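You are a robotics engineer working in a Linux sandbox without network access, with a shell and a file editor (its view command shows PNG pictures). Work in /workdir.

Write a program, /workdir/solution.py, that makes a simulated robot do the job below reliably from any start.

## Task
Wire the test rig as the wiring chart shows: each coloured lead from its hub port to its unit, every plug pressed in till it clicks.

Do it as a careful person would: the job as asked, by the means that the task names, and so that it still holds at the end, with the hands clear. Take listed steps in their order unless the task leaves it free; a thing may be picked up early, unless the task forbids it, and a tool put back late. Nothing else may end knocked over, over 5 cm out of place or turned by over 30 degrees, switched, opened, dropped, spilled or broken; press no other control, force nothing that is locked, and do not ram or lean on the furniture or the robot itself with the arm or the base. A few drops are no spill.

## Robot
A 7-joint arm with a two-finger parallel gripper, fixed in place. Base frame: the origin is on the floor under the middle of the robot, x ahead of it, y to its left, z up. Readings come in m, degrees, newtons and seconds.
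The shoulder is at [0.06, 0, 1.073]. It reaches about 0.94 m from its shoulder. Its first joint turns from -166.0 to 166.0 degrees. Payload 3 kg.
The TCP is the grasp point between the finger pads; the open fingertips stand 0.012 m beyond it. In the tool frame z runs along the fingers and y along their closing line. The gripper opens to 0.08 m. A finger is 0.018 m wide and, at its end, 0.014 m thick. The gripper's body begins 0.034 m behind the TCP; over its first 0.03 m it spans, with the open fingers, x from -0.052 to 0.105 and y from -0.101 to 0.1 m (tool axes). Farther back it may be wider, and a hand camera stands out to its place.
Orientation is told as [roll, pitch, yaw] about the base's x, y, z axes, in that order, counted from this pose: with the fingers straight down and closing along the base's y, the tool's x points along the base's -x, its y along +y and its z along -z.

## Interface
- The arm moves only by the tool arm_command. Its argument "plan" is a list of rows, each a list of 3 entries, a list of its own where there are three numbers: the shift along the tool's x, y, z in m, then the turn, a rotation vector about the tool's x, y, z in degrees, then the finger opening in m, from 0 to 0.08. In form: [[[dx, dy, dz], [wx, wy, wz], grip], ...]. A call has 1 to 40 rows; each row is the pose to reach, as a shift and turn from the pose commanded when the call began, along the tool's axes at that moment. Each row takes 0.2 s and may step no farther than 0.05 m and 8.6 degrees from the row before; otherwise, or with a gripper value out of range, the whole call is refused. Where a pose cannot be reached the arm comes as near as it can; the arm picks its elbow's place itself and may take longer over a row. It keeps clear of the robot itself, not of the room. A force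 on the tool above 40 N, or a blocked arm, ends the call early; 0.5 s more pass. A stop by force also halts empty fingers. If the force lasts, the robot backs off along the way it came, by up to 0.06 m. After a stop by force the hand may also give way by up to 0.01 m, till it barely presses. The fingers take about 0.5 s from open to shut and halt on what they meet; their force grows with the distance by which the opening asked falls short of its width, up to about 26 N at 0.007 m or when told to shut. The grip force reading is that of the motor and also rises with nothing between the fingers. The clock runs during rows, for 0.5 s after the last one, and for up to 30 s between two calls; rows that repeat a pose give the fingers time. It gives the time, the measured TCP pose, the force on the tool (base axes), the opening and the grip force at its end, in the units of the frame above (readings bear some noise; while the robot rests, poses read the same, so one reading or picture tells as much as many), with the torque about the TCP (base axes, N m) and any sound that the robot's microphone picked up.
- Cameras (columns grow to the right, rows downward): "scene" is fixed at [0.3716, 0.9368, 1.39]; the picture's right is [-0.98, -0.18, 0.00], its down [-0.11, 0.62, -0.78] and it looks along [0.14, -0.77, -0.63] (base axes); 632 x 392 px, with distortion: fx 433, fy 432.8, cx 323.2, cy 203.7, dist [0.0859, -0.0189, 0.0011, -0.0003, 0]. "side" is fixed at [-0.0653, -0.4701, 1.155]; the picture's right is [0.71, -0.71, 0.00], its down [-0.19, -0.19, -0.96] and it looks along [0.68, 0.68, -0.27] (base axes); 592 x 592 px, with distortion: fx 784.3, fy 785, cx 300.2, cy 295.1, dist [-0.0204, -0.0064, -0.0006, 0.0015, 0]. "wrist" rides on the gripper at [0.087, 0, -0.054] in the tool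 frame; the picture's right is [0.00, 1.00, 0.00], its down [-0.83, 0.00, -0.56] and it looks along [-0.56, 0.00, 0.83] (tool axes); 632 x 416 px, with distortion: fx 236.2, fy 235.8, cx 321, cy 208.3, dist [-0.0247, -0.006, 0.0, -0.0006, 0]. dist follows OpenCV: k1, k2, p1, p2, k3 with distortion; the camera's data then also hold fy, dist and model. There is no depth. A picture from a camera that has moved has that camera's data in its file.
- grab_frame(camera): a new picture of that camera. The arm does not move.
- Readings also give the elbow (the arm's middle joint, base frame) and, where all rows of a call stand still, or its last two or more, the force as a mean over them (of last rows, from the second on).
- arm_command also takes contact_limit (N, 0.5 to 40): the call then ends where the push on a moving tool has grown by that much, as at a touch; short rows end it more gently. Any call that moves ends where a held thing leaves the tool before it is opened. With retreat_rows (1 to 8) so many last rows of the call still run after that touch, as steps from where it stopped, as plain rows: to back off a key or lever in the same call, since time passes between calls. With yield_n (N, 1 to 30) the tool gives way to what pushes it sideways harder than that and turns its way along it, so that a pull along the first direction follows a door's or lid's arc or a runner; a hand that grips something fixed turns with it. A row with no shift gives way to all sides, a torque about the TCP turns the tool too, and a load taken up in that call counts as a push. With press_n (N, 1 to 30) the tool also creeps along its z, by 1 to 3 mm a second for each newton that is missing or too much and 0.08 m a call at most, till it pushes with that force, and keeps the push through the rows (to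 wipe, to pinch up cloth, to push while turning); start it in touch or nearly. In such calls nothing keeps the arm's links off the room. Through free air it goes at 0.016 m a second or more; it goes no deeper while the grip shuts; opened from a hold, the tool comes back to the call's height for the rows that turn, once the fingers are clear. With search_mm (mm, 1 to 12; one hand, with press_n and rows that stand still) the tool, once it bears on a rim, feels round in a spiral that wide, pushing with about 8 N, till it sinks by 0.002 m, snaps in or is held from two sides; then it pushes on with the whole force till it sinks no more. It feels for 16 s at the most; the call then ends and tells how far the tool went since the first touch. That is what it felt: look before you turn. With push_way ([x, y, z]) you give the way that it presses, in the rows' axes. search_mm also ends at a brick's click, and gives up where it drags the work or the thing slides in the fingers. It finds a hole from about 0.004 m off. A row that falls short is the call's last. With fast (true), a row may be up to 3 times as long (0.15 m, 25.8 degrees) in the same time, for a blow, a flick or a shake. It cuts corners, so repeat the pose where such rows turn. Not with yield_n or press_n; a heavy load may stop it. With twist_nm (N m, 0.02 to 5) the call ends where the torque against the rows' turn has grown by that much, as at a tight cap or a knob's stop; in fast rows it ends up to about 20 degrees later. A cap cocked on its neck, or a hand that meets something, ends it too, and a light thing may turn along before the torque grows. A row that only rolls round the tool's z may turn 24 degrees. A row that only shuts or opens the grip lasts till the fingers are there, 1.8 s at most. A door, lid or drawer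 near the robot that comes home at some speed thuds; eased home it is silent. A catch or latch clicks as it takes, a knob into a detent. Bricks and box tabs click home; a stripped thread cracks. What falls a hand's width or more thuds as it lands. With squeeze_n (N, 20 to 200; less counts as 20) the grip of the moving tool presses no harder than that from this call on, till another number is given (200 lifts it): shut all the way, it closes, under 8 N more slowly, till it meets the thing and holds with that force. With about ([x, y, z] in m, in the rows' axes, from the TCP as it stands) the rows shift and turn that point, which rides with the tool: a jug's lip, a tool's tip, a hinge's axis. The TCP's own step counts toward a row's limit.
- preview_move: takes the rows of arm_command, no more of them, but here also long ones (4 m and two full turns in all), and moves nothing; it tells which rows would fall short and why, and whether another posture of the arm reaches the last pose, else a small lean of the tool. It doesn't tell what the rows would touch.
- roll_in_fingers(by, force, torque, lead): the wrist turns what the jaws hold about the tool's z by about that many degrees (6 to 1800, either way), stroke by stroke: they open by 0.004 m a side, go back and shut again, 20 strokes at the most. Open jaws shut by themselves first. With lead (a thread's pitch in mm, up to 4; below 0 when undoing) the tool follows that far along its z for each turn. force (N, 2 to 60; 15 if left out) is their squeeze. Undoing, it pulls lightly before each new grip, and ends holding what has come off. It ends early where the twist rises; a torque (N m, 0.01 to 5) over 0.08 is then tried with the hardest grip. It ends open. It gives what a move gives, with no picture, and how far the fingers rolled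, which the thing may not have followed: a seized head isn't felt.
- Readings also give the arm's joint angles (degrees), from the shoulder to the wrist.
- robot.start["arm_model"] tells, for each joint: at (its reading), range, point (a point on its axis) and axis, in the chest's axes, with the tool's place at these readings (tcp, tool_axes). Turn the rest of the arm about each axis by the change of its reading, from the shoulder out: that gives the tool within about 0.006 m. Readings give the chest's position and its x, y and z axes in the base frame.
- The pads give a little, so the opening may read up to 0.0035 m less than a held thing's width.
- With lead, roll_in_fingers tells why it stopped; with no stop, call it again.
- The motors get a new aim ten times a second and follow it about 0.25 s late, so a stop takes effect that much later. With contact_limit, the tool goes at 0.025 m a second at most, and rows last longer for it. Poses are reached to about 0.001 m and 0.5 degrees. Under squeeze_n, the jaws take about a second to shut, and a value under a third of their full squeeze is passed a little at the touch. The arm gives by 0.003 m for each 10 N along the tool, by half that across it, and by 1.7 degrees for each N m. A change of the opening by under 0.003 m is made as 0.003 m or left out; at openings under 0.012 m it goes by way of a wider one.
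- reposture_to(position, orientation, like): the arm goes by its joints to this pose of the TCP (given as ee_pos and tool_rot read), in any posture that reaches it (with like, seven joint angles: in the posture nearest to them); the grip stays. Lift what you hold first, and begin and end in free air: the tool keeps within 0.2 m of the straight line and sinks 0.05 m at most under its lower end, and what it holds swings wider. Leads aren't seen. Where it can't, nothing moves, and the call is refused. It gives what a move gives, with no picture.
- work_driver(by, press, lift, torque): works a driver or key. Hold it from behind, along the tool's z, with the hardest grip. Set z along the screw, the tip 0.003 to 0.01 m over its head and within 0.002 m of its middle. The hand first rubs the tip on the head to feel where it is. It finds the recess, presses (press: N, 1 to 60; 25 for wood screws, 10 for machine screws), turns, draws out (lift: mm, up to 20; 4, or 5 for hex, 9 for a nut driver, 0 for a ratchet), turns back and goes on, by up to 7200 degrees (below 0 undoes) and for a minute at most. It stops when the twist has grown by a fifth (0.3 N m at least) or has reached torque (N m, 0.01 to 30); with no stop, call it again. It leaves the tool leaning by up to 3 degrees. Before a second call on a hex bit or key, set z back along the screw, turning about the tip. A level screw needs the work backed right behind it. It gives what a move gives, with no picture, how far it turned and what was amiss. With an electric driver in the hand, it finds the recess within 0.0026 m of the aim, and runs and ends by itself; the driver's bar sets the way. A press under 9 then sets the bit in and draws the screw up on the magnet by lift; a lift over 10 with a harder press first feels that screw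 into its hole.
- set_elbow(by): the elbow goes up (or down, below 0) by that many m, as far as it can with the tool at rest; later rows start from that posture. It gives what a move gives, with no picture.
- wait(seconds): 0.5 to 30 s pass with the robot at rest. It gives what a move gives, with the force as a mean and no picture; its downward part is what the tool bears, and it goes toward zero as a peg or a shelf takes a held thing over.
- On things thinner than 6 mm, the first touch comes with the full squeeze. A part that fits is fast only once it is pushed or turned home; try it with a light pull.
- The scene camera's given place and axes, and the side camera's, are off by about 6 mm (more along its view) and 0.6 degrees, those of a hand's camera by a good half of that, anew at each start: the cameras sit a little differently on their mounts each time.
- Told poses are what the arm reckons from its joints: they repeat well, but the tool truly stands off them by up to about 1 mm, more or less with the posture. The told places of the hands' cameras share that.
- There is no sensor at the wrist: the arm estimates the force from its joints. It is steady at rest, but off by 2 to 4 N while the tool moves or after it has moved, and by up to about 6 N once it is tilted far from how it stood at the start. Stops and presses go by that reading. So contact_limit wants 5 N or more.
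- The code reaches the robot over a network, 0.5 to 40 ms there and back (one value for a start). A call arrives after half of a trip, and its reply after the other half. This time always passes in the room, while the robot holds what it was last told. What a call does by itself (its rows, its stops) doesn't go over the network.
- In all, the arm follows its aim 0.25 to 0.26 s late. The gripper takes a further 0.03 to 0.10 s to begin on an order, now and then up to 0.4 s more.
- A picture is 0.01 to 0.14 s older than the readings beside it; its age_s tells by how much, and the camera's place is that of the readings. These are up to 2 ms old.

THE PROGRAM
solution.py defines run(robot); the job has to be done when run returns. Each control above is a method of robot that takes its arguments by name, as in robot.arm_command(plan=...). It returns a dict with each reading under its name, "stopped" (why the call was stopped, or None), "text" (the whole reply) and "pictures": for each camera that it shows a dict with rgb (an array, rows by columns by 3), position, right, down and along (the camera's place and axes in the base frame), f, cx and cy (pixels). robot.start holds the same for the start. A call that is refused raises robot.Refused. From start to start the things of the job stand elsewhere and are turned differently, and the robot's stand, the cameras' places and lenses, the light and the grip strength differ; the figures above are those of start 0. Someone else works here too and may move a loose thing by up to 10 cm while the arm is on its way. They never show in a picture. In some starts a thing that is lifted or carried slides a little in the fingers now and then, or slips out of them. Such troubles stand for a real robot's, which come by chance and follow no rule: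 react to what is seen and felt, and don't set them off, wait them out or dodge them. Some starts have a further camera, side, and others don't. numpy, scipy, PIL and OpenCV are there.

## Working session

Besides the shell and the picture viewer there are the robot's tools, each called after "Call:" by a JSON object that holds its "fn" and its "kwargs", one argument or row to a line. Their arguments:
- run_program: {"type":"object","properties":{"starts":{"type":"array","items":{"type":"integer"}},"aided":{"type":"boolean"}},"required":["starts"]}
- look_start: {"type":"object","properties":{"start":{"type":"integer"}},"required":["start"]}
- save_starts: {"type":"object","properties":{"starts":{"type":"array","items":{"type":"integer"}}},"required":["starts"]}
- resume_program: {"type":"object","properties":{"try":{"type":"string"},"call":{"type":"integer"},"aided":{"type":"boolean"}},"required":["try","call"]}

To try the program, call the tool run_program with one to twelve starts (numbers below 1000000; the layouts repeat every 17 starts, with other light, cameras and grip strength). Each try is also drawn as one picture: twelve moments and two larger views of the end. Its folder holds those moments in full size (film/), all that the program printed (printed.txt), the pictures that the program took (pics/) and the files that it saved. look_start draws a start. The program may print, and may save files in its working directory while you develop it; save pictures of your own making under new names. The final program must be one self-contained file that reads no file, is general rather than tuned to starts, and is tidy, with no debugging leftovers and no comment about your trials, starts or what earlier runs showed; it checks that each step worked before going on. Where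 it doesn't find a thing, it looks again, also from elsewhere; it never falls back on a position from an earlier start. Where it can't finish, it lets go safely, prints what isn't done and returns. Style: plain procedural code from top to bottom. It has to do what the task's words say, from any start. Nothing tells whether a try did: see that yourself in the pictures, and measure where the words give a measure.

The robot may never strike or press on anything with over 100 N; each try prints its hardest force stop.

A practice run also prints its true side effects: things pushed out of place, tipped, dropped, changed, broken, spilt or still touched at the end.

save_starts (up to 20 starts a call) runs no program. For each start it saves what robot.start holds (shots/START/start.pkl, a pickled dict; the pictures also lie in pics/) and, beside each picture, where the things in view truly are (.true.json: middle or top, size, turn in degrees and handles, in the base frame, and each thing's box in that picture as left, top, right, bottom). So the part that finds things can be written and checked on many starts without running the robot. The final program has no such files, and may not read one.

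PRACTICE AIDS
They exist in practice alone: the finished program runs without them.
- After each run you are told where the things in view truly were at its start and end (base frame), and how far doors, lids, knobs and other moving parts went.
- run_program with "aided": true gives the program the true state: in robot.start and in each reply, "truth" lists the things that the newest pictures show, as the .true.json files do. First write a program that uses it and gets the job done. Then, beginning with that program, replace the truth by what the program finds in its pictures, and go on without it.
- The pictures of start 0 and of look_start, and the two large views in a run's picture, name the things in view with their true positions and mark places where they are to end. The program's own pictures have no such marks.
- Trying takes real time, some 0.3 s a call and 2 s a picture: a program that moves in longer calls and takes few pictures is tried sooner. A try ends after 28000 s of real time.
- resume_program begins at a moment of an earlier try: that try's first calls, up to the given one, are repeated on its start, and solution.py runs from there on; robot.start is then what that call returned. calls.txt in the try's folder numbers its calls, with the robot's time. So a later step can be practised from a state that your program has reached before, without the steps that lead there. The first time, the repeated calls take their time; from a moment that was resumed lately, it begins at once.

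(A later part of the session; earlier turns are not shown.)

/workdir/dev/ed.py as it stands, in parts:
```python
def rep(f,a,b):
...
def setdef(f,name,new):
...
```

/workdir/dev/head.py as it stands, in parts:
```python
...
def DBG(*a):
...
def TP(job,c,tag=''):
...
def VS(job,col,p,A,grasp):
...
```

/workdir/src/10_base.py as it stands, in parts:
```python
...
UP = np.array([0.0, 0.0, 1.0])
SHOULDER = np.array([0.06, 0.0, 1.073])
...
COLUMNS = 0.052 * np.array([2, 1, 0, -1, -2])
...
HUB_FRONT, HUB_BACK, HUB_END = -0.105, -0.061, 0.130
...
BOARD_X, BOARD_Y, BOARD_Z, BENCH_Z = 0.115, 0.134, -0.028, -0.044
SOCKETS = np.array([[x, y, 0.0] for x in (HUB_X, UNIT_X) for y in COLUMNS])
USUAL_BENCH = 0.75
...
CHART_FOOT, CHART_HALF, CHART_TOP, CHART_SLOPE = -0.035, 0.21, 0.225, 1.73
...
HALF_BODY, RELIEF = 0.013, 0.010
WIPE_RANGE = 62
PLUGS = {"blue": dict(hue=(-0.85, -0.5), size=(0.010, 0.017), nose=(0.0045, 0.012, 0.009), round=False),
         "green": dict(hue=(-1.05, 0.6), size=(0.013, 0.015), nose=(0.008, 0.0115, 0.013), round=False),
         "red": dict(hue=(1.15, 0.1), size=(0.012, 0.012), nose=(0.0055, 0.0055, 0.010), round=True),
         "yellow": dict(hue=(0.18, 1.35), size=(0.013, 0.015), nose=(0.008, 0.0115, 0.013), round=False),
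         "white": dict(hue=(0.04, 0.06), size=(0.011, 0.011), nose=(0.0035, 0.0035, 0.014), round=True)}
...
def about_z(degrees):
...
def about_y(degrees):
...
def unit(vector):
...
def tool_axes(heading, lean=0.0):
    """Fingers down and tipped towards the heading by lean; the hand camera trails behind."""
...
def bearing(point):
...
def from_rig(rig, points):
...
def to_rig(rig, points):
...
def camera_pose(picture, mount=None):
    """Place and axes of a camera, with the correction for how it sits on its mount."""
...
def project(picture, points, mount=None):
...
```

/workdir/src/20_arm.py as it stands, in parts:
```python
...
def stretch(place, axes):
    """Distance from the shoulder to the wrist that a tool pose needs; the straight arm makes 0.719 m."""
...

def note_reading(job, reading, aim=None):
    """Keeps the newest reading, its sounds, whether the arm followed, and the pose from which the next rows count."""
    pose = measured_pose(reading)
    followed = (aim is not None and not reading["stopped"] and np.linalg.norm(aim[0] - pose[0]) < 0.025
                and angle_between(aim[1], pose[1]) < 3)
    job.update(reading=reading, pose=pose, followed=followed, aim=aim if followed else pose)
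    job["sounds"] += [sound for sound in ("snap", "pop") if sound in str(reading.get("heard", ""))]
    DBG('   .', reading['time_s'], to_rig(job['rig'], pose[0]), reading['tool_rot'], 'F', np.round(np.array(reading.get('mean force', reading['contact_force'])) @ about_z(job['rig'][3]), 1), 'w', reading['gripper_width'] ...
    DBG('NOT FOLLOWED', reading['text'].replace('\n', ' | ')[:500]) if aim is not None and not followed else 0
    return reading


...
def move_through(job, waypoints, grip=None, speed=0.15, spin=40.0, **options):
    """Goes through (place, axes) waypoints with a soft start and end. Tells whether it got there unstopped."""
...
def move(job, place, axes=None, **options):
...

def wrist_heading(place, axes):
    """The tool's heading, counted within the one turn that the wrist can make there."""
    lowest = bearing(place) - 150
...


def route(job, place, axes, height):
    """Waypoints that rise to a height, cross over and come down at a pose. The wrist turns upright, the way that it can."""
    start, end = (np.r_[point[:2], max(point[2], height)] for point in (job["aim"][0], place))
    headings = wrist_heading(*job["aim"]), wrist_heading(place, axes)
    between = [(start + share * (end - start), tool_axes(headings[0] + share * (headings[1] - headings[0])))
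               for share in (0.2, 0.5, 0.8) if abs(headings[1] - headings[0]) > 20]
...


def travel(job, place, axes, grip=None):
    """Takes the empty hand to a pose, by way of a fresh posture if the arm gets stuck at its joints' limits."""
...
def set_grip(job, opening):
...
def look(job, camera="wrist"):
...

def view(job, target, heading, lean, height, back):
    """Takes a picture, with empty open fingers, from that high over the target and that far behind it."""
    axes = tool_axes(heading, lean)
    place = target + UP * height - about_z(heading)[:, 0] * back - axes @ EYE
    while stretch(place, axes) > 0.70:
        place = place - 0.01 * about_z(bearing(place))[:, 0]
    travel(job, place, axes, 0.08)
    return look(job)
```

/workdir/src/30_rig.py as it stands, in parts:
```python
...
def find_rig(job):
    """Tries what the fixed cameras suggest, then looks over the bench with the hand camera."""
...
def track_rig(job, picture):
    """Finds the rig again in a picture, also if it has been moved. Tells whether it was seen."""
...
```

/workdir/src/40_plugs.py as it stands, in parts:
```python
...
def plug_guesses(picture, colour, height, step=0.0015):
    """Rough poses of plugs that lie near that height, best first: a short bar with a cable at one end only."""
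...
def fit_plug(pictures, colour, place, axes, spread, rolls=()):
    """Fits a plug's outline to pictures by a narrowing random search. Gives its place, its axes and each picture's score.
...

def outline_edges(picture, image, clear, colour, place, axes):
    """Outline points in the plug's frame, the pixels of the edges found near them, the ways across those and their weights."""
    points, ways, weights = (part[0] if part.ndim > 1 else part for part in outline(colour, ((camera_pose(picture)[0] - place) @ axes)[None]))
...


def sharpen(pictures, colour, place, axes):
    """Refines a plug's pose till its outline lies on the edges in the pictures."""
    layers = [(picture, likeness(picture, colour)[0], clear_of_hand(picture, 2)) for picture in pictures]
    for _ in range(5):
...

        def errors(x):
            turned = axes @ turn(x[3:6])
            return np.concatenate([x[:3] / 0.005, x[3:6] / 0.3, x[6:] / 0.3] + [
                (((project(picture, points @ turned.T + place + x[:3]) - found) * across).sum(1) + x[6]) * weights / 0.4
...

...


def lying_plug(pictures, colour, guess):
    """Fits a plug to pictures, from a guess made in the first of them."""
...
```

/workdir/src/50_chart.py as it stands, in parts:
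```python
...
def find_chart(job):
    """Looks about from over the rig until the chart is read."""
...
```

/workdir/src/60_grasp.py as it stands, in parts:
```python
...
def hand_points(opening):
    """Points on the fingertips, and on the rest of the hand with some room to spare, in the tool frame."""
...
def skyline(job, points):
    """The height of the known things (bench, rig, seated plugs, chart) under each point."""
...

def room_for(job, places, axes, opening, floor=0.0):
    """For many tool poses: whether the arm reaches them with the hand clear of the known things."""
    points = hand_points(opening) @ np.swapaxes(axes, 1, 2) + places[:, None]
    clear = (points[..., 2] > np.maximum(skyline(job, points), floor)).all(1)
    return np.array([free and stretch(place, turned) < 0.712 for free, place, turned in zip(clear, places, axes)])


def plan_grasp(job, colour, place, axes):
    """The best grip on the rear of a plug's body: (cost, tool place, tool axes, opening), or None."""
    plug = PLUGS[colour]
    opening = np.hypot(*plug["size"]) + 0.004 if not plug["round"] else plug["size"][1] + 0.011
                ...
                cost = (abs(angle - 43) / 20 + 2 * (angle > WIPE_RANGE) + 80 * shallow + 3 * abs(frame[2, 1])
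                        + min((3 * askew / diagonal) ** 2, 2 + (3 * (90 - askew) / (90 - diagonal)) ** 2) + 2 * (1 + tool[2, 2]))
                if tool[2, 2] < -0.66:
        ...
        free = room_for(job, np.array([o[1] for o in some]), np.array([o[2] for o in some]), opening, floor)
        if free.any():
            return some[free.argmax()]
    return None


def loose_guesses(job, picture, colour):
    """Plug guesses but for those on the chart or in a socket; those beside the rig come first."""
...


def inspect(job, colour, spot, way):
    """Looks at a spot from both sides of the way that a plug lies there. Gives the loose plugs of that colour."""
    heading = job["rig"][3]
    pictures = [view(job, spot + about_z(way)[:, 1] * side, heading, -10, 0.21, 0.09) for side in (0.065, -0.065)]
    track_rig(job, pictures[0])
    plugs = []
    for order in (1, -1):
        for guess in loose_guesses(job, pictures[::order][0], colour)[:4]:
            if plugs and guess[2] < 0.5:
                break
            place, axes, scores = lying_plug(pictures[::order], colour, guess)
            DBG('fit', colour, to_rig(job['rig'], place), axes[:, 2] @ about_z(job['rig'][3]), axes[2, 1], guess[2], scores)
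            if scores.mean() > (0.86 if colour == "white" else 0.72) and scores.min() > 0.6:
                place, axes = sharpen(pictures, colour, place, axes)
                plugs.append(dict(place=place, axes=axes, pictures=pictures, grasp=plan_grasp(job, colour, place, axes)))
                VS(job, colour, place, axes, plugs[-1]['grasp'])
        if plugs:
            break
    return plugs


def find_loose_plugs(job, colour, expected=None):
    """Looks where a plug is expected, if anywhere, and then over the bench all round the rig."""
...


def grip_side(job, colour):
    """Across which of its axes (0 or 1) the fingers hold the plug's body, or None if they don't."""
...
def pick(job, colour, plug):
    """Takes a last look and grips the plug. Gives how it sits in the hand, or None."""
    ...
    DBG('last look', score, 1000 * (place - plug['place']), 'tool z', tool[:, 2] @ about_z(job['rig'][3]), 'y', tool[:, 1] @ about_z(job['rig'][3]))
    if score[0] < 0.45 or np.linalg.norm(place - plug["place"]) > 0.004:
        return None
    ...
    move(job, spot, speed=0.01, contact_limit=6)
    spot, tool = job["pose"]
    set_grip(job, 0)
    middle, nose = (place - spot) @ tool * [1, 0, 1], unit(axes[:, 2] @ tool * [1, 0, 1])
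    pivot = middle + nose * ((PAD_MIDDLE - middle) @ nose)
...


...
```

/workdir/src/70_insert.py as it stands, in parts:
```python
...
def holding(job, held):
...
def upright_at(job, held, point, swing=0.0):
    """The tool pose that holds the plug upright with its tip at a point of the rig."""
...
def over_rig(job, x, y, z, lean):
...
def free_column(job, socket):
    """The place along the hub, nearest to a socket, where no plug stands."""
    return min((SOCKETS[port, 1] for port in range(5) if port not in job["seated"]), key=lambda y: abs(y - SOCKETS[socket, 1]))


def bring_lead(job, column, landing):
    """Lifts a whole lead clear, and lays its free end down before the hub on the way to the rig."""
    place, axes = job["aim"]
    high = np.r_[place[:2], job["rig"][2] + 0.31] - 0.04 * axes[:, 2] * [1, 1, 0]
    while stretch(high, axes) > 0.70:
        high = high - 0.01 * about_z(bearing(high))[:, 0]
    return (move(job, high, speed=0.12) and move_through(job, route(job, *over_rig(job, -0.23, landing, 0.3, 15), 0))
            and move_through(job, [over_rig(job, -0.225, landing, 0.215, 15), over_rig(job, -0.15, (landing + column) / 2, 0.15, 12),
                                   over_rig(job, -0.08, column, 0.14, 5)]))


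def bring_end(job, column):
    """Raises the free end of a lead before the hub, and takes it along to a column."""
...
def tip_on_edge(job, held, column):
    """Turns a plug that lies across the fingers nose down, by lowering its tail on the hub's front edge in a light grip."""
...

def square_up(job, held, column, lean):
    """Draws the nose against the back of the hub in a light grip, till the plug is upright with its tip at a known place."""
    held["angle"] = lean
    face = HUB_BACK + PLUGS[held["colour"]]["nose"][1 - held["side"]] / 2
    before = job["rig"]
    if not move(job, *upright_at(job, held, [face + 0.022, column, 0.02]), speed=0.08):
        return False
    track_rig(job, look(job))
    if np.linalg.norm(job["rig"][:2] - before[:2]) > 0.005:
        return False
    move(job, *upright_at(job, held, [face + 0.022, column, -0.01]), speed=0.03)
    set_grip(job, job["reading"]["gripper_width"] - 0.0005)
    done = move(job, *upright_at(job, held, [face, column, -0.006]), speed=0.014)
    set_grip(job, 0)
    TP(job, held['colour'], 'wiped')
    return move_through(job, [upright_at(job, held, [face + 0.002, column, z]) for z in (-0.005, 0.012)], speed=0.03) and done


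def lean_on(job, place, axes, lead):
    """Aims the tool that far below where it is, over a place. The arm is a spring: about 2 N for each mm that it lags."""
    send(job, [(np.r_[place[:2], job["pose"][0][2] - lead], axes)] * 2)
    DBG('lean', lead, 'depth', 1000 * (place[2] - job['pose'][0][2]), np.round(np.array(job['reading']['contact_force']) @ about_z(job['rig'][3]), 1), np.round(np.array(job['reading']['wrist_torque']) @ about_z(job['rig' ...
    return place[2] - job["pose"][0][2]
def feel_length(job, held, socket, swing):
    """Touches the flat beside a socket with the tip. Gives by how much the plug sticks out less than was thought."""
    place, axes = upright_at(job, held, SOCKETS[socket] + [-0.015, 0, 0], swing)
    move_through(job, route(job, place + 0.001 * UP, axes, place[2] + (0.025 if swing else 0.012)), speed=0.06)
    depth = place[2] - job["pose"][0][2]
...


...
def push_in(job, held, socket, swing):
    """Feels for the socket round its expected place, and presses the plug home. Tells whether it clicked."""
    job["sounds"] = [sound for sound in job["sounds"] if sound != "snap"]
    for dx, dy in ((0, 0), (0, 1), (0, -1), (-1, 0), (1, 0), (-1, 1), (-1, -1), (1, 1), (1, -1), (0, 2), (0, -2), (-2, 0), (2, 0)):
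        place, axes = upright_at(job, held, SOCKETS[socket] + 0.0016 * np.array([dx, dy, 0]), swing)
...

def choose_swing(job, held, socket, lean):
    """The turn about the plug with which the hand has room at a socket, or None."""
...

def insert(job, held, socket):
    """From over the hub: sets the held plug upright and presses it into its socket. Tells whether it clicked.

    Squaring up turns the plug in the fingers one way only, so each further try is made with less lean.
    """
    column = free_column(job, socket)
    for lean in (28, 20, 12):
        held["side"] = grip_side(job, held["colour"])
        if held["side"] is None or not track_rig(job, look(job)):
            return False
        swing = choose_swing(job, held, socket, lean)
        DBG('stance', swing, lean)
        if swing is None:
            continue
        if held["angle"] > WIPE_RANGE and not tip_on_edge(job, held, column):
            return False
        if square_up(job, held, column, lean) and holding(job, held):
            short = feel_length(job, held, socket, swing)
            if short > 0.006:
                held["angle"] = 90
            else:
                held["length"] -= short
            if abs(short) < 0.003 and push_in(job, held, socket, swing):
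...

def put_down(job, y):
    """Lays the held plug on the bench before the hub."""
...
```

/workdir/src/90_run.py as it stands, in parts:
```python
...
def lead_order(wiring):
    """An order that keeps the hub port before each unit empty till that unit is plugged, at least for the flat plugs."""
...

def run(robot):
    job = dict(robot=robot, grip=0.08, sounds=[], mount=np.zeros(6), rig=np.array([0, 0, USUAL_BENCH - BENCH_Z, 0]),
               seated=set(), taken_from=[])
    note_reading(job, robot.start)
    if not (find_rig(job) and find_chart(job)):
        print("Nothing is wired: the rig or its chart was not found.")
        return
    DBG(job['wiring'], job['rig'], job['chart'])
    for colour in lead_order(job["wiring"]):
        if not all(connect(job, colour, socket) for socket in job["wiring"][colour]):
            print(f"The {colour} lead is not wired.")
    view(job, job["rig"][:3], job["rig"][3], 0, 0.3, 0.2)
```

View /workdir/v/a.png

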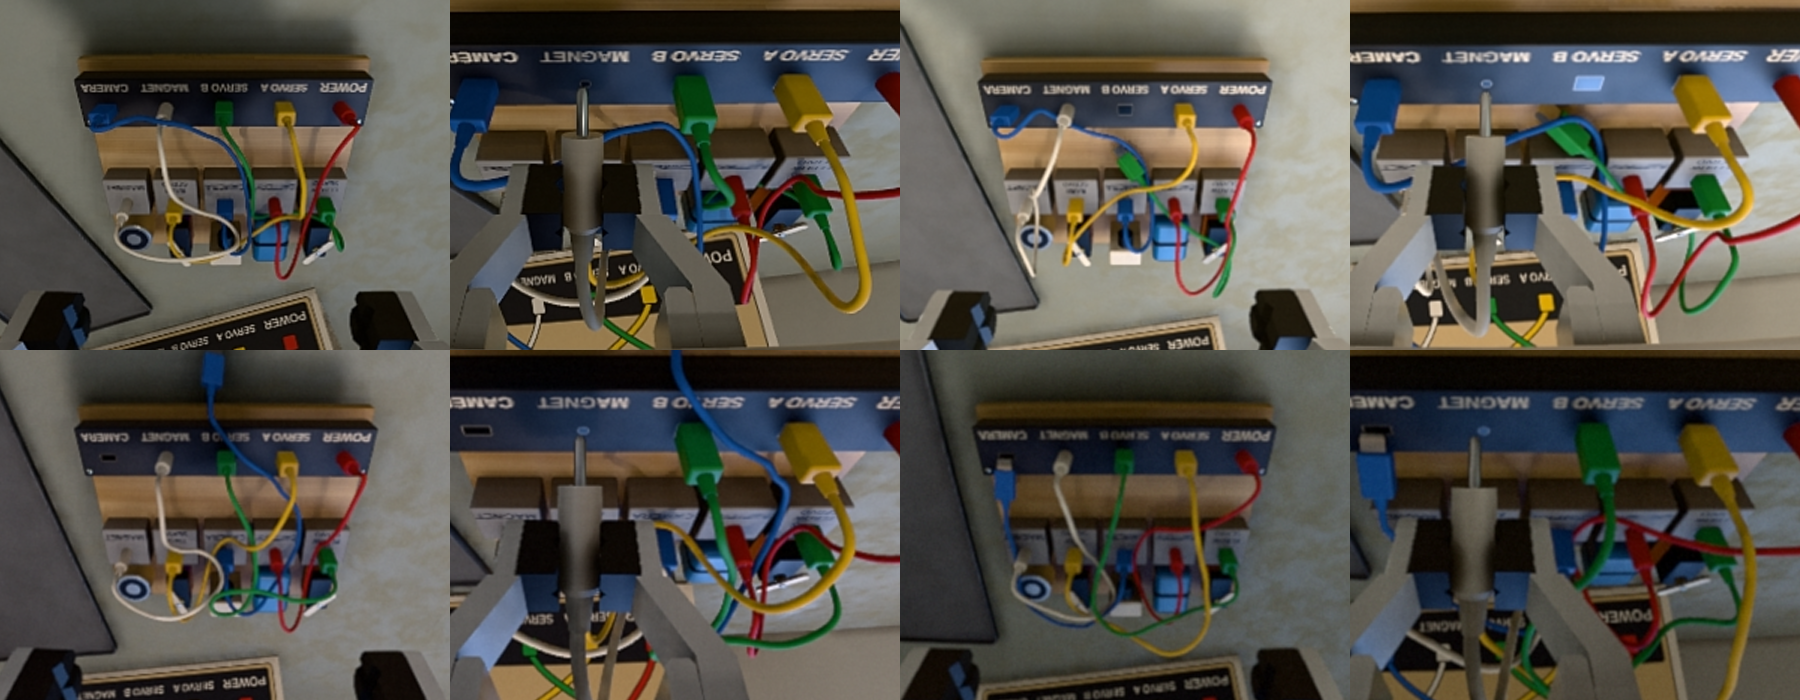

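```bash
cd /workdir && rm -rf runs/00[1-7]_* runs/010_* && python3 - <<'E'
exec(open('/workdir/dev/ed.py').read())
rep('20_arm.py','''def note_reading(''','''def wrist_state(place, axes):
    """The last joint's angle at a pose with the elbow up, and the elbow's distance from the tool's axis, where the wrist flips."""
    joint = place - 0.207 * axes[:, 2]
    wrist = joint - 0.088 * about_z(bearing(joint))[:, 0]
    for _ in range(4):
        span, along = min(np.linalg.norm(wrist - SHOULDER), 0.719), unit(wrist - SHOULDER)
        bend = np.arccos(min((span ** 2 + 0.3928 ** 2 - 0.3266 ** 2) / (2 * span * 0.3928), 1)) + 0.2116
        elbow = wrist + 0.384 * (unit(UP - along * along[2]) * np.sin(bend) - along * np.cos(bend))
        offset = (elbow - joint) @ axes * [1, 1, 0]
        wrist = joint + 0.088 * axes @ unit(offset)
    return (np.degrees(np.arctan2(-offset[1], offset[0])) + 210) % 360 - 210, np.linalg.norm(offset)


def note_reading(''')
rep('20_arm.py','''    job["sounds"] += [sound for sound in ("snap", "pop") if sound in str(reading.get("heard", ""))]
''','''    job["sounds"] |= {sound for sound in ("snap", "pop") if sound in str(reading.get("heard", ""))}
''')
rep('20_arm.py',"reading['text'].replace('\\n', ' | ')[:500])","reading['stopped'], [l for l in reading['text'].split('\\n') if l.split(':')[0] not in reading])")
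setdef('20_arm.py','wrist_heading','''
def wrist_heading(place, axes, last_joint):
    """The tool's heading, counted within the turn that goes with that angle of the last joint."""
    lowest = bearing(place) - last_joint - 180
    return lowest + (np.degrees(np.arctan2(-axes[0, 1], axes[1, 1])) - lowest) % 360
''')
rep('20_arm.py','''    headings = wrist_heading(*job["aim"]), wrist_heading(place, axes)
''','''    headings = wrist_heading(*job["aim"], job["reading"]["joint angles"][6]), wrist_heading(place, axes, wrist_state(place, axes)[0])
''')
rep('20_arm.py','''def view(job,''','''def within_reach(place, axes):
    while stretch(place, axes) > 0.70:
        place = place - 0.01 * about_z(bearing(place))[:, 0]
    return place, axes


def view(job,''')
rep('20_arm.py','''    while stretch(place, axes) > 0.70:
        place = place - 0.01 * about_z(bearing(place))[:, 0]
    travel(job, place, axes, 0.08)
''','''    travel(job, *within_reach(place, axes), 0.08)
''')
rep('40_plugs.py','''def sharpen(pictures, colour, place, axes):
    """Refines a plug's pose till its outline lies on the edges in the pictures."""
''','''def sharpen(pictures, colour, place, axes, flat=False):
    """Refines a plug's pose till its outline lies on the edges in the pictures. A flat one may only turn about the vertical."""
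    if flat:
        axes = about_z(np.degrees(np.arctan2(axes[1, 2], axes[0, 2]))) @ about_y(90)
    freedom = np.array([0.3, 0.002, 0.002]) if flat else 0.3
''')
rep('40_plugs.py','x[3:6] / 0.3','x[3:6] / freedom')

setdef('60_grasp.py','room_for','''
def room_for(job, places, axes, opening, floor=0.0):
    """The index of the first of many tool poses that the arm reaches with the hand clear of the known things, or None."""
    points = hand_points(opening) @ np.swapaxes(axes, 1, 2) + places[:, None]
    for k in np.flatnonzero((points[..., 2] > np.maximum(skyline(job, points), floor)).all(1)):
        last_joint, from_flip = wrist_state(places[k], axes[k])
        if stretch(places[k], axes[k]) < 0.712 and -200 < last_joint < 138 and from_flip > 0.05:
            return k
    return None
''')
rep('60_grasp.py','''        if free.any():
            return some[free.argmax()]''','''        if free is not None:
            return some[free]''')
rep('60_grasp.py',''' + 2 * (1 + tool[2, 2]))''','''
                        + 2 * (1 + tool[2, 2]) - 0.2 * tool[:, 1] @ about_z(job["rig"][3])[:, 1])''')
setdef('60_grasp.py','loose_guesses','''
def over_board(job, point):
    return (np.abs(to_rig(job["rig"], point)[:2]) < [BOARD_X + 0.01, BOARD_Y + 0.01]).all()


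def loose_guesses(job, picture, colour):
    """Plug guesses but for those on the chart or in a socket; those beside the rig come first."""
    eye, rig = camera_pose(picture)[0], job["rig"]
    seated = from_rig(rig, SOCKETS[sorted(job["seated"])] + UP * HALF_BODY)
    kept = []
    for place, heading, score in plug_guesses(picture, colour, rig[2] + BOARD_Z):
        sight = unit(place - eye)
        behind, along, _ = to_rig(job["chart"], place)
        in_socket = (np.linalg.norm(np.cross(seated - eye, sight), axis=1) < 0.01).any()
        if not in_socket and not (behind > CHART_FOOT and abs(along) < CHART_HALF + 0.1):
            on_rig = over_board(job, place) or over_board(job, place + sight * 0.055 / sight[2])
            kept.append((0.4 * on_rig - score, place, heading, score))
    return [guess[1:] for guess in sorted(kept, key=lambda guess: guess[0])]
''')
setdef('60_grasp.py','inspect','''
def inspect(job, colour, spot, way):
    """Looks at a spot from both sides of the way that a plug lies there. Gives the loose plugs of that colour."""
    pictures = [view(job, spot + about_z(way)[:, 1] * side, job["rig"][3], -10, 0.22, 0.08) for side in (0.07, -0.07)]
    track_rig(job, pictures[0])
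    plugs = []
    for order in (1, -1):
        for guess in loose_guesses(job, pictures[::order][0], colour)[:4]:
            if plugs and guess[2] < 0.5 or len(plugs) == 2:
                continue
            place, axes, scores = lying_plug(pictures[::order], colour, guess)
            DBG('fit', colour, to_rig(job['rig'], place), axes[:, 2] @ about_z(job['rig'][3]), axes[2, 1], guess[2], scores)
            least = 0.7 if colour != "white" else 0.9 if over_board(job, place) else 0.86
            if scores.mean() > least and scores.min() > 0.55:
                flat = abs(axes[2, 2]) < 0.17 and place[2] < job["rig"][2] + BENCH_Z + 0.015
                place, axes = sharpen(pictures, colour, place, axes, flat)
                plugs.append(dict(place=place, axes=axes, flat=flat, pictures=pictures, grasp=plan_grasp(job, colour, place, axes)))
                VS(job, colour, place, axes, plugs[-1]['grasp'])
        if plugs:
            break
    return plugs
''')
setdef('60_grasp.py','find_loose_plugs','''
def find_loose_plugs(job, colour):
    """Looks where a plug was last left, if anywhere, and then over the rig and the bench all round it."""
    rig, heading = job["rig"], job["chart"][3]
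    stations = [(0, -0.22), (-0.1, -0.03), (0.03, 0.03), (0, 0.22), (0.05, -0.42)]
    plugs = []
    if colour in job["left_at"]:
        plugs = inspect(job, colour, from_rig(rig, [-0.14, job["left_at"][colour], BOARD_Z]), rig[3])
        stations.insert(2, stations.pop(0))
    for ahead, aside in stations:
        if plugs:
            break
        picture = view(job, rig[:3] + about_z(heading) @ [ahead, aside, 0], heading, -18, 0.33, 0.08)
        track_rig(job, picture)
        for guess in loose_guesses(job, picture, colour)[:2]:
            if not plugs and guess[2] > 0.4:
                plugs = inspect(job, colour, *guess[:2])
    return plugs


def standing_plug(job, pictures, colour, socket):
    """Fits a plug that should stand in a socket. Its doubt is over 1 if it is missing or has risen."""
    seat = from_rig(job["rig"], SOCKETS[socket] + UP * HALF_BODY)
    place, axes, scores = fit_plug(pictures, colour, seat, tool_axes(job["rig"][3]), np.diag([0.0012, 0.0012, 0.002, 0.06, 0.06, 0]))
    place, axes = sharpen(pictures, colour, place, axes)
    DBG('seat', colour, socket, scores, np.round(1000 * (place - seat) @ about_z(job['rig'][3]), 1), round(np.degrees(np.arccos(-axes[2, 2]))))
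    doubt = max((0.8 - scores.max()) / 0.4, (place[2] - seat[2]) / 0.004, np.linalg.norm((place - seat)[:2]) / 0.005)
    return dict(place=place, axes=axes, flat=False, pictures=pictures, doubt=doubt)


def view_sockets(job):
    pictures = [view(job, from_rig(job["rig"], [-0.02, side, 0]), job["rig"][3], 10, 0.19, 0.15) for side in (0.07, -0.07)]
    track_rig(job, pictures[0])
    return pictures
''')
rep('60_grasp.py','''    if score[0] < 0.45 or''','''    if score[0] < (0.6 if colour == "white" else 0.3) or''')
rep('60_grasp.py','''colour, place, axes)
    grasp = plan_grasp''','''colour, place, axes, plug["flat"])
    grasp = plan_grasp''')
rep('60_grasp.py','''    spot, tool = job["pose"]
    set_grip(job, 0)
''','''    if job["pose"][0][2] > spot[2] + 0.001:
        move(job, spot, speed=0.01, contact_limit=8)
    if job["pose"][0][2] > spot[2] + 0.003:
        DBG('! blocked')
        back_off(job)
        return None
    spot, tool = job["pose"]
    set_grip(job, 0)
''')
setdef('60_grasp.py','let_go','''
def back_off(job):
    place, axes = job["aim"]
    move(job, place + 0.012 * UP - 0.07 * axes[:, 2], speed=0.08)


def let_go(job):
    set_grip(job, max(job["reading"]["gripper_width"], 0.012) + 0.012)
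    back_off(job)
''')
setdef('70_insert.py','bring_lead','''
def bring_lead(job, column, landing):
    """Lifts a whole lead clear, and lays its free end down before the hub on the way to the rig."""
    place, axes = job["aim"]
    high = within_reach(np.r_[place[:2], job["rig"][2] + 0.41] - 0.04 * axes[:, 2] * [1, 1, 0], axes)
    return (move_through(job, [(place + 0.03 * UP, axes), high], speed=0.12)
            and move_through(job, route(job, *over_rig(job, -0.22, landing, 0.4, 15), 0))
            and move_through(job, [over_rig(job, -0.225, landing, 0.215, 15), over_rig(job, -0.15, (landing + column) / 2, 0.15, 12),
                                   over_rig(job, -0.08, column, 0.14, 5)], speed=0.11))
''')
setdef('70_insert.py','square_up','''
def square_up(job, held, column, lean):
    """Draws the nose against the back of the hub in a light grip, till the plug is upright with its tip at a known place."""
    face = HUB_BACK + PLUGS[held["colour"]]["nose"][1 - held["side"]] / 2
    askew = np.radians(held["angle"] - FULL_LEAN)
    behind, deep = face + 0.013 + held["length"] * np.sin(askew), -0.009 - held["length"] * (1 - np.cos(askew))
    held["angle"] = FULL_LEAN
    before = job["rig"]
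    if not move(job, *upright_at(job, held, [behind, column, 0.02]), speed=0.08):
        return False
    track_rig(job, look(job))
    if np.linalg.norm(job["rig"][:2] - before[:2]) > 0.005:
        return False
    TP(job, held['colour'], 'carried')
    move(job, *upright_at(job, held, [behind, column, deep]), speed=0.03)
    set_grip(job, job["reading"]["gripper_width"] - 0.0005)
    held["angle"] = lean
    done = move(job, *upright_at(job, held, [face, column, -0.006]), speed=0.014, spin=8)
    set_grip(job, 0)
    TP(job, held['colour'], 'wiped')
    return move_through(job, [upright_at(job, held, [face + 0.002, column, z]) for z in (-0.005, 0.012)], speed=0.03) and done
''')
rep('10_base.py','WIPE_RANGE = 62','FULL_LEAN, WIPE_RANGE = 28, 62')
rep('70_insert.py','''    job["sounds"] = [sound for sound in job["sounds"] if sound != "snap"]
''','''    job["sounds"].discard("snap")
''')
setdef('70_insert.py','choose_swing','''
def choose_stance(job, held, socket):
    """The turn about the plug and the lean with which the hand has room at a socket, or None."""
    swings = (0, 70, -45, 90, 30, -25) if PLUGS[held["colour"]]["round"] else (0,) if held["side"] else (90, -90)
    seat = SOCKETS[socket] - UP * (PLUGS[held["colour"]]["nose"][2] - 0.004)
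    for lean in (FULL_LEAN, 20, 12, 5):
        for swing in swings:
            place, axes = upright_at(job, dict(held, angle=lean), seat, swing)
            if room_for(job, place[None], axes[None], 0.025) is not None:
                return swing, lean
    return None
''')
setdef('70_insert.py','insert','''
def insert(job, held, socket):
    """From over the hub: sets the held plug upright and presses it into its socket. Tells whether it clicked."""
    column = free_column(job, socket)
    held["side"] = grip_side(job, held["colour"])
    if held["side"] is None or not track_rig(job, look(job)):
        return False
    stance = choose_stance(job, held, socket)
    DBG('stance', *(stance or (None, None)))
    if stance is None or held["angle"] > WIPE_RANGE and not tip_on_edge(job, held, column):
        return False
    if square_up(job, held, column, stance[1]) and holding(job, held):
        short = feel_length(job, held, socket, stance[0])
        held["length"] -= short
        if abs(short) < 0.0036 and push_in(job, held, socket, stance[0]):
            TP(job, held['colour'], 'pressed')
            return True
    move(job, job["aim"][0] + 0.03 * UP, speed=0.03)
    move_through(job, route(job, *over_rig(job, -0.1, column, 0.1, 10), 0), speed=0.08)
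    track_rig(job, look(job))
    return False
''')
rep('70_insert.py','(0.025 if swing else 0.012)','(0.04 if swing else 0.012)')
rep('70_insert.py','''    return min((SOCKETS[port, 1] for port in range(5) if port not in job["seated"]), key=lambda y: abs(y - SOCKETS[socket, 1]))''',
'''    return COLUMNS[min(set(range(5)) - job["seated"], key=lambda port: abs(COLUMNS[port] - SOCKETS[socket, 1]))]''')
setdef('70_insert.py','put_down','''
def put_down(job, colour, y):
    """Lays the held plug on the bench before the hub."""
    move_through(job, [over_rig(job, -0.15, y, z, 0) for z in (0.08, 0.005)], speed=0.08)
    move(job, *over_rig(job, -0.15, y, BENCH_Z + 0.025, 0), contact_limit=6)
    let_go(job)
    job["left_at"][colour] = y
''')
setdef('90_run.py','connect','''
def check_seats(job):
    """Looks at the plugs that have clicked, and strikes off those that are no longer home."""
    pictures = view_sockets(job)
    doubts = {socket: standing_plug(job, pictures, colour, socket)["doubt"]
              for colour, sockets in job["wiring"].items() for socket in sockets if socket in job["seated"]}
    DBG('! doubts', {k: round(float(v), 1) for k, v in doubts.items() if v > 0.7})
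    if "pop" in job["sounds"]:
        job["seated"] -= {socket for socket, doubt in doubts.items() if doubt >= min(max(doubts.values()), 1.5)}
    job["sounds"].discard("pop")


def choose_loose_plug(job, colour):
    """The loose plug that is best to grip: away from the tray's rim, and not one that the fingers failed to get."""
    inward = np.mean(job["taken_from"] or [SHOULDER], 0)

    def cost(plug):
        failures = sum(np.linalg.norm(plug["place"] - place) < 0.015 for place in job["failed_at"])
        return plug["grasp"][0] + 50 * np.linalg.norm(plug["place"] - inward) + 2 * failures

    return min((plug for plug in find_loose_plugs(job, colour) if plug["grasp"]), key=cost, default=None)


def seated_plug(job, colour, socket):
    plug = standing_plug(job, view_sockets(job), colour, socket)
    plug["grasp"] = plan_grasp(job, colour, plug["place"], plug["axes"])
    return plug if plug["grasp"] else None


def wire(job, colour):
    """Plugs a lead into its unit and then into the hub. If a loose end can't be had, the other is drawn out to begin anew."""
    at_unit, at_hub = job["wiring"][colour]
    landing = SOCKETS[at_unit, 1] + 0.04 * np.sign(SOCKETS[at_hub, 1] - SOCKETS[at_unit, 1])
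    misses = 0
    for attempt in range(8):
        if "pop" in job["sounds"]:
            check_seats(job)
        home = [socket for socket in (at_unit, at_hub) if socket in job["seated"]]
        if len(home) == 2:
            return
        anew = home == [at_hub] or home == [at_unit] and misses >= 2
        socket = at_hub if home and not anew else at_unit
        DBG('=====', f'{colour}{socket}_{int(job["reading"]["time_s"])}')
        DBG('! anew') if anew else 0
        plug = seated_plug(job, colour, home[0]) if anew else choose_loose_plug(job, colour)
        held = plug and pick(job, colour, plug)
        if not (held and holding(job, held)):
            misses += 1
            job["failed_at"] += [plug["place"]] if plug else []
            if held:
                let_go(job)
            continue
        misses = 0
        if anew:
            move(job, job["aim"][0] + 0.025 * UP, speed=0.015)
            job["seated"] -= set(home)
            job["sounds"].discard("pop")
        if socket == at_unit:
            job["taken_from"] += [] if colour in job["left_at"] else [plug["place"]]
            job["left_at"][colour] = landing
            brought = bring_lead(job, free_column(job, socket), landing)
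        else:
            brought = bring_end(job, free_column(job, socket))
        if brought and insert(job, held, socket):
            job["seated"].add(socket)
            SCENE(job)
            let_go(job)
            SCENE(job)
        elif holding(job, held):
            put_down(job, colour, SOCKETS[at_unit, 1] * 0.7 + 0.04 * (-1) ** attempt)
        else:
            let_go(job)
''')
setdef('90_run.py','run','''
def run(robot):
    job = dict(robot=robot, grip=0.08, sounds=set(), mount=np.zeros(6), rig=np.array([0, 0, USUAL_BENCH - BENCH_Z, 0]),
               seated=set(), taken_from=[], failed_at=[], left_at={})
    note_reading(job, robot.start)
    if not (find_rig(job) and find_chart(job)):
        print("Nothing is wired: the rig or its chart was not found.")
        return
    DBG(job['wiring'], job['rig'], job['chart'])
    for _ in range(3):
        if len(job["seated"]) < len(SOCKETS):
            for colour in lead_order(job["wiring"]):
                wire(job, colour)
            check_seats(job)
    view(job, job["rig"][:3], job["rig"][3], 0, 0.35, 0.25)
    for colour, sockets in job["wiring"].items():
        if not job["seated"].issuperset(sockets):
            print(f"The {colour} lead is not wired.")
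''')
E
cat >> dev/head.py <<'E'
def SCENE(job):
    for cam in ('scene','side'):
        if cam in job['robot'].start['pictures']:
            pic=job['robot'].grab_frame(camera=cam)['pictures'][cam]
            u,v=project(pic,from_rig(job['rig'],[-0.05,0,0.05])); h=int(0.22*pic['f']/_np.linalg.norm(pic['position']-job['rig'][:3]))
            M=_np.array([[1,0,h-u],[0,1,h-v]])*200/h
            cv2.imwrite(f"s{int(job['reading']['time_s']):04d}_{cam}.jpg",cv2.warpAffine(pic['rgb'][:,:,::-1],M,(400,400),flags=cv2.INTER_CUBIC))
E
sh dev/build.sh
```

```text
(no output)
```

Call:
{"fn": "run_program", "kwargs": {
  "starts": [1,7,8,13,15],
  "aided": true
}}

```text
start 1: the program ran to its end; ended at 2337 s after 1213 calls; force stops 1, the hardest at 40 N; side effects: rig yellow lead a on the floor; rig yellow lead b on the floor; rig board was pushed out of place; picture: runs/013_start1/film.png
truly, at the start (base frame, m): red lead middle [0.758, -0.008, 0.757]; red plug middle [0.781, 0.092, 0.76], turned 179.0 degrees; red plug middle [0.737, 0.093, 0.76], turned 179.0 degrees; yellow lead middle [0.512, -0.004, 0.757]; yellow plug middle [0.535, 0.097, 0.76], turned 179.0 degrees; yellow plug middle [0.491, 0.098, 0.76], turned 179.0 degrees; green lead middle [0.84, -0.008, 0.757]; green plug middle [0.863, 0.093, 0.76], turned 179.0 degrees; green plug middle [0.819, 0.094, 0.76], turned 179.0 degrees; white lead middle [0.594, -0.006, 0.757]; white plug middle [0.617, 0.097, 0.76], turned 179.0 degrees; white plug middle [0.573, 0.097, 0.76], turned 179.0 degrees; blue lead middle [0.676, -0.006, 0.757]; blue plug middle [0.699, 0.093, 0.759], turned 179.0 degrees; blue plug middle [0.655, 0.094, 0.759], turned 179.0 degrees; leads tray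 middle [0.677, 0.017, 0.77], turned 179.0 degrees
truly, at the end (base frame, m): red lead middle [0.463, 0.423, 0.834]; red plug middle [0.391, 0.447, 0.804], turned 53.0 degrees; red plug middle [0.504, 0.41, 0.806], turned -81.0 degrees; yellow lead middle [0.264, 0.293, 0.025]; yellow plug middle [0.31, 0.251, 0.009], turned 177.0 degrees; yellow plug middle [0.36, 0.283, 0.007], turned -47.0 degrees; green lead middle [0.471, 0.41, 0.818]; green plug middle [0.405, 0.344, 0.802], turned 98.0 degrees; green plug middle [0.496, 0.462, 0.803], turned -82.0 degrees; white lead middle [0.594, -0.006, 0.757]; white plug middle [0.617, 0.097, 0.76], turned 179.0 degrees; white plug middle [0.573, 0.097, 0.76], turned 179.0 degrees; blue lead middle [0.509, 0.302, 0.825]; blue plug middle [0.419, 0.241, 0.805], turned 98.0 degrees; blue plug middle [0.51, 0.359, 0.806], turned -82.0 degrees; test rig middle [0.483, 0.355, 0.784], turned -82.0 degrees
The yellow lead is not wired.
The white lead is not wired.

start 7: the program ran to its end; ended at 556 s after 424 calls; force stops 0; side effects: none; picture: runs/013_start7/film.png
truly, at the start (base frame, m): red lead middle [0.62, -0.386, 0.757]; red plug middle [0.705, -0.329, 0.76], turned 136.0 degrees; red plug middle [0.673, -0.298, 0.76], turned 136.0 degrees; yellow lead middle [0.442, -0.216, 0.757]; yellow plug middle [0.528, -0.158, 0.76], turned 136.0 degrees; yellow plug middle [0.496, -0.127, 0.76], turned 136.0 degrees; green lead middle [0.68, -0.443, 0.757]; green plug middle [0.766, -0.384, 0.76], turned 136.0 degrees; green plug middle [0.734, -0.353, 0.76], turned 136.0 degrees; white lead middle [0.501, -0.273, 0.757]; white plug middle [0.588, -0.214, 0.76], turned 136.0 degrees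; white plug middle [0.556, -0.184, 0.76], turned 136.0 degrees; blue lead middle [0.561, -0.329, 0.757]; blue plug middle [0.646, -0.272, 0.759], turned 136.0 degrees; blue plug middle [0.614, -0.242, 0.759], turned 136.0 degrees; leads tray middle [0.577, -0.313, 0.77], turned 136.0 degrees
truly, at the end (base frame, m): red lead middle [0.851, -0.024, 0.834]; red plug middle [0.772, 0.022, 0.807], turned 117.0 degrees; red plug middle [0.856, -0.061, 0.806], turned -107.0 degrees; yellow lead middle [0.797, -0.099, 0.836]; yellow plug middle [0.825, -0.16, 0.805], turned -108.0 degrees; yellow plug middle [0.756, -0.028, 0.805], turned 72.0 degrees; green lead middle [0.836, -0.057, 0.827]; green plug middle [0.74, -0.077, 0.805], turned 72.0 degrees; green plug middle [0.873, -0.011, 0.805], turned -108.0 degrees; white lead middle [0.793, -0.185, 0.835]; white plug middle [0.809, -0.209, 0.804], turned -78.0 degrees; white plug middle [0.724, -0.128, 0.804], turned -63.0 degrees; blue lead middle [0.783, -0.108, 0.818]; blue plug middle [0.707, -0.177, 0.807], turned -108.0 degrees; blue plug middle [0.841, -0.111, 0.807], turned -106.0 degrees; test rig middle [0.814, -0.102, 0.785], turned -108.0 degrees

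start 8: the program ran to its end; ended at 568 s after 448 calls; force stops 0; side effects: none; picture: runs/013_start8/film.png
truly, at the start (base frame, m): red lead middle [0.709, 0.17, 0.757]; red plug middle [0.738, 0.269, 0.76], turned 176.0 degrees; red plug middle [0.695, 0.272, 0.76], turned 176.0 degrees; yellow lead middle [0.464, 0.188, 0.757]; yellow plug middle [0.493, 0.288, 0.76], turned 176.0 degrees; yellow plug middle [0.449, 0.291, 0.76], turned 176.0 degrees; green lead middle [0.791, 0.165, 0.757]; green plug middle [0.82, 0.265, 0.76], turned 176.0 degrees; green plug middle [0.776, 0.268, 0.76], turned 176.0 degrees; white lead middle [0.546, 0.182, 0.757]; white plug middle [0.575, 0.282, 0.76], turned 176.0 degrees; white plug middle [0.531, 0.286, 0.76], turned 176.0 degrees; blue lead middle [0.628, 0.176, 0.757]; blue plug middle [0.657, 0.274, 0.759], turned 176.0 degrees; blue plug middle [0.613, 0.277, 0.759], turned 176.0 degrees; leads tray middle [0.629, 0.2, 0.77], turned 176.0 degrees
truly, at the end (base frame, m): red lead middle [0.634, 0.574, 0.83]; red plug middle [0.544, 0.607, 0.807], turned 174.0 degrees; red plug middle [0.646, 0.545, 0.806], turned -95.0 degrees; yellow lead middle [0.617, 0.49, 0.83]; yellow plug middle [0.637, 0.442, 0.805], turned -95.0 degrees; yellow plug middle [0.541, 0.555, 0.805], turned 85.0 degrees; green lead middle [0.587, 0.593, 0.82]; green plug middle [0.535, 0.503, 0.805], turned -94.0 degrees; green plug middle [0.651, 0.597, 0.805], turned -94.0 degrees; white lead middle [0.627, 0.449, 0.843]; white plug middle [0.632, 0.39, 0.804], turned -64.0 degrees; white plug middle [0.531, 0.451, 0.804], turned 66.0 degrees; blue lead middle [0.626, 0.443, 0.826]; blue plug middle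 [0.526, 0.399, 0.807], turned 85.0 degrees; blue plug middle [0.641, 0.494, 0.807], turned -95.0 degrees; test rig middle [0.613, 0.496, 0.785], turned -95.0 degrees

start 13: the program ran to its end; ended at 1065 s after 785 calls; force stops 0; side effects: none; picture: runs/013_start13/film.png
truly, at the start (base frame, m): red lead middle [0.621, 0.134, 0.757]; red plug middle [0.646, 0.233, 0.76], turned 178.0 degrees; red plug middle [0.602, 0.235, 0.76], turned 178.0 degrees; yellow lead middle [0.375, 0.142, 0.757]; yellow plug middle [0.401, 0.243, 0.76], turned 178.0 degrees; yellow plug middle [0.357, 0.244, 0.76], turned 178.0 degrees; green lead middle [0.703, 0.131, 0.757]; green plug middle [0.728, 0.232, 0.76], turned 178.0 degrees; green plug middle [0.684, 0.234, 0.76], turned 178.0 degrees; white lead middle [0.457, 0.139, 0.757]; white plug middle [0.482, 0.241, 0.76], turned 178.0 degrees; white plug middle [0.439, 0.242, 0.76], turned 178.0 degrees; blue lead middle [0.539, 0.137, 0.757]; blue plug middle [0.564, 0.236, 0.759], turned 178.0 degrees; blue plug middle [0.52, 0.237, 0.759], turned 178.0 degrees; leads tray middle [0.54, 0.16, 0.77], turned 178.0 degrees
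truly, at the end (base frame, m): red lead middle [0.476, 0.549, 0.823]; red plug middle [0.408, 0.537, 0.807], turned 163.0 degrees; red plug middle [0.527, 0.544, 0.806], turned -59.0 degrees; yellow lead middle [0.529, 0.45, 0.83]; yellow plug middle [0.577, 0.454, 0.805], turned -61.0 degrees; yellow plug middle [0.434, 0.491, 0.805], turned -60.0 degrees; green lead middle [0.515, 0.529, 0.828]; green plug middle [0.459, 0.447, 0.805], turned 119.0 degrees; green plug middle [0.501, 0.59, 0.805], turned -61.0 degrees; white lead middle [0.49, 0.431, 0.834]; white plug middle [0.603, 0.408, 0.804], turned 106.0 degrees; white plug middle [0.414, 0.37, 0.756], turned -174.0 degrees; blue lead middle [0.565, 0.454, 0.824]; blue plug middle [0.51, 0.357, 0.807], turned 120.0 degrees; blue plug middle [0.551, 0.5, 0.808], turned -59.0 degrees; test rig middle [0.528, 0.485, 0.785], turned -61.0 degrees
The white lead is not wired.

start 15: the program ran to its end; ended at 627 s after 502 calls; force stops 0; side effects: none; picture: runs/013_start15/film.png
truly, at the start (base frame, m): red lead middle [0.708, 0.067, 0.757]; red plug middle [0.732, 0.167, 0.76], turned 179.0 degrees; red plug middle [0.688, 0.167, 0.76], turned 179.0 degrees; yellow lead middle [0.462, 0.071, 0.757]; yellow plug middle [0.486, 0.172, 0.76], turned 179.0 degrees; yellow plug middle [0.442, 0.173, 0.76], turned 179.0 degrees; green lead middle [0.79, 0.066, 0.757]; green plug middle [0.814, 0.167, 0.76], turned 179.0 degrees; green plug middle [0.77, 0.168, 0.76], turned 179.0 degrees; white lead middle [0.544, 0.069, 0.757]; white plug middle [0.568, 0.172, 0.76], turned 179.0 degrees; white plug middle [0.524, 0.172, 0.76], turned 179.0 degrees; blue lead middle [0.626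, 0.068, 0.757]; blue plug middle [0.65, 0.168, 0.759], turned 179.0 degrees; blue plug middle [0.606, 0.168, 0.759], turned 179.0 degrees; leads tray middle [0.626, 0.092, 0.77], turned 179.0 degrees
truly, at the end (base frame, m): red lead middle [0.697, 0.479, 0.83]; red plug middle [0.618, 0.541, 0.807], turned 168.0 degrees; red plug middle [0.693, 0.449, 0.806], turned -115.0 degrees; yellow lead middle [0.637, 0.402, 0.827]; yellow plug middle [0.649, 0.354, 0.805], turned -115.0 degrees; yellow plug middle [0.597, 0.493, 0.805], turned 65.0 degrees; green lead middle [0.669, 0.5, 0.812]; green plug middle [0.574, 0.446, 0.805], turned -114.0 degrees; green plug middle [0.715, 0.496, 0.804], turned -114.0 degrees; white lead middle [0.64, 0.353, 0.838]; white plug middle [0.627, 0.307, 0.804], turned -84.0 degrees; white plug middle [0.553, 0.399, 0.804], turned 20.0 degrees; blue lead middle [0.637, 0.36, 0.826]; blue plug middle [0.53, 0.352, 0.807], turned 65.0 degrees; blue plug middle [0.671, 0.402, 0.807], turned -114.0 degrees; test rig middle [0.646, 0.413, 0.785], turned -115.0 degrees
```

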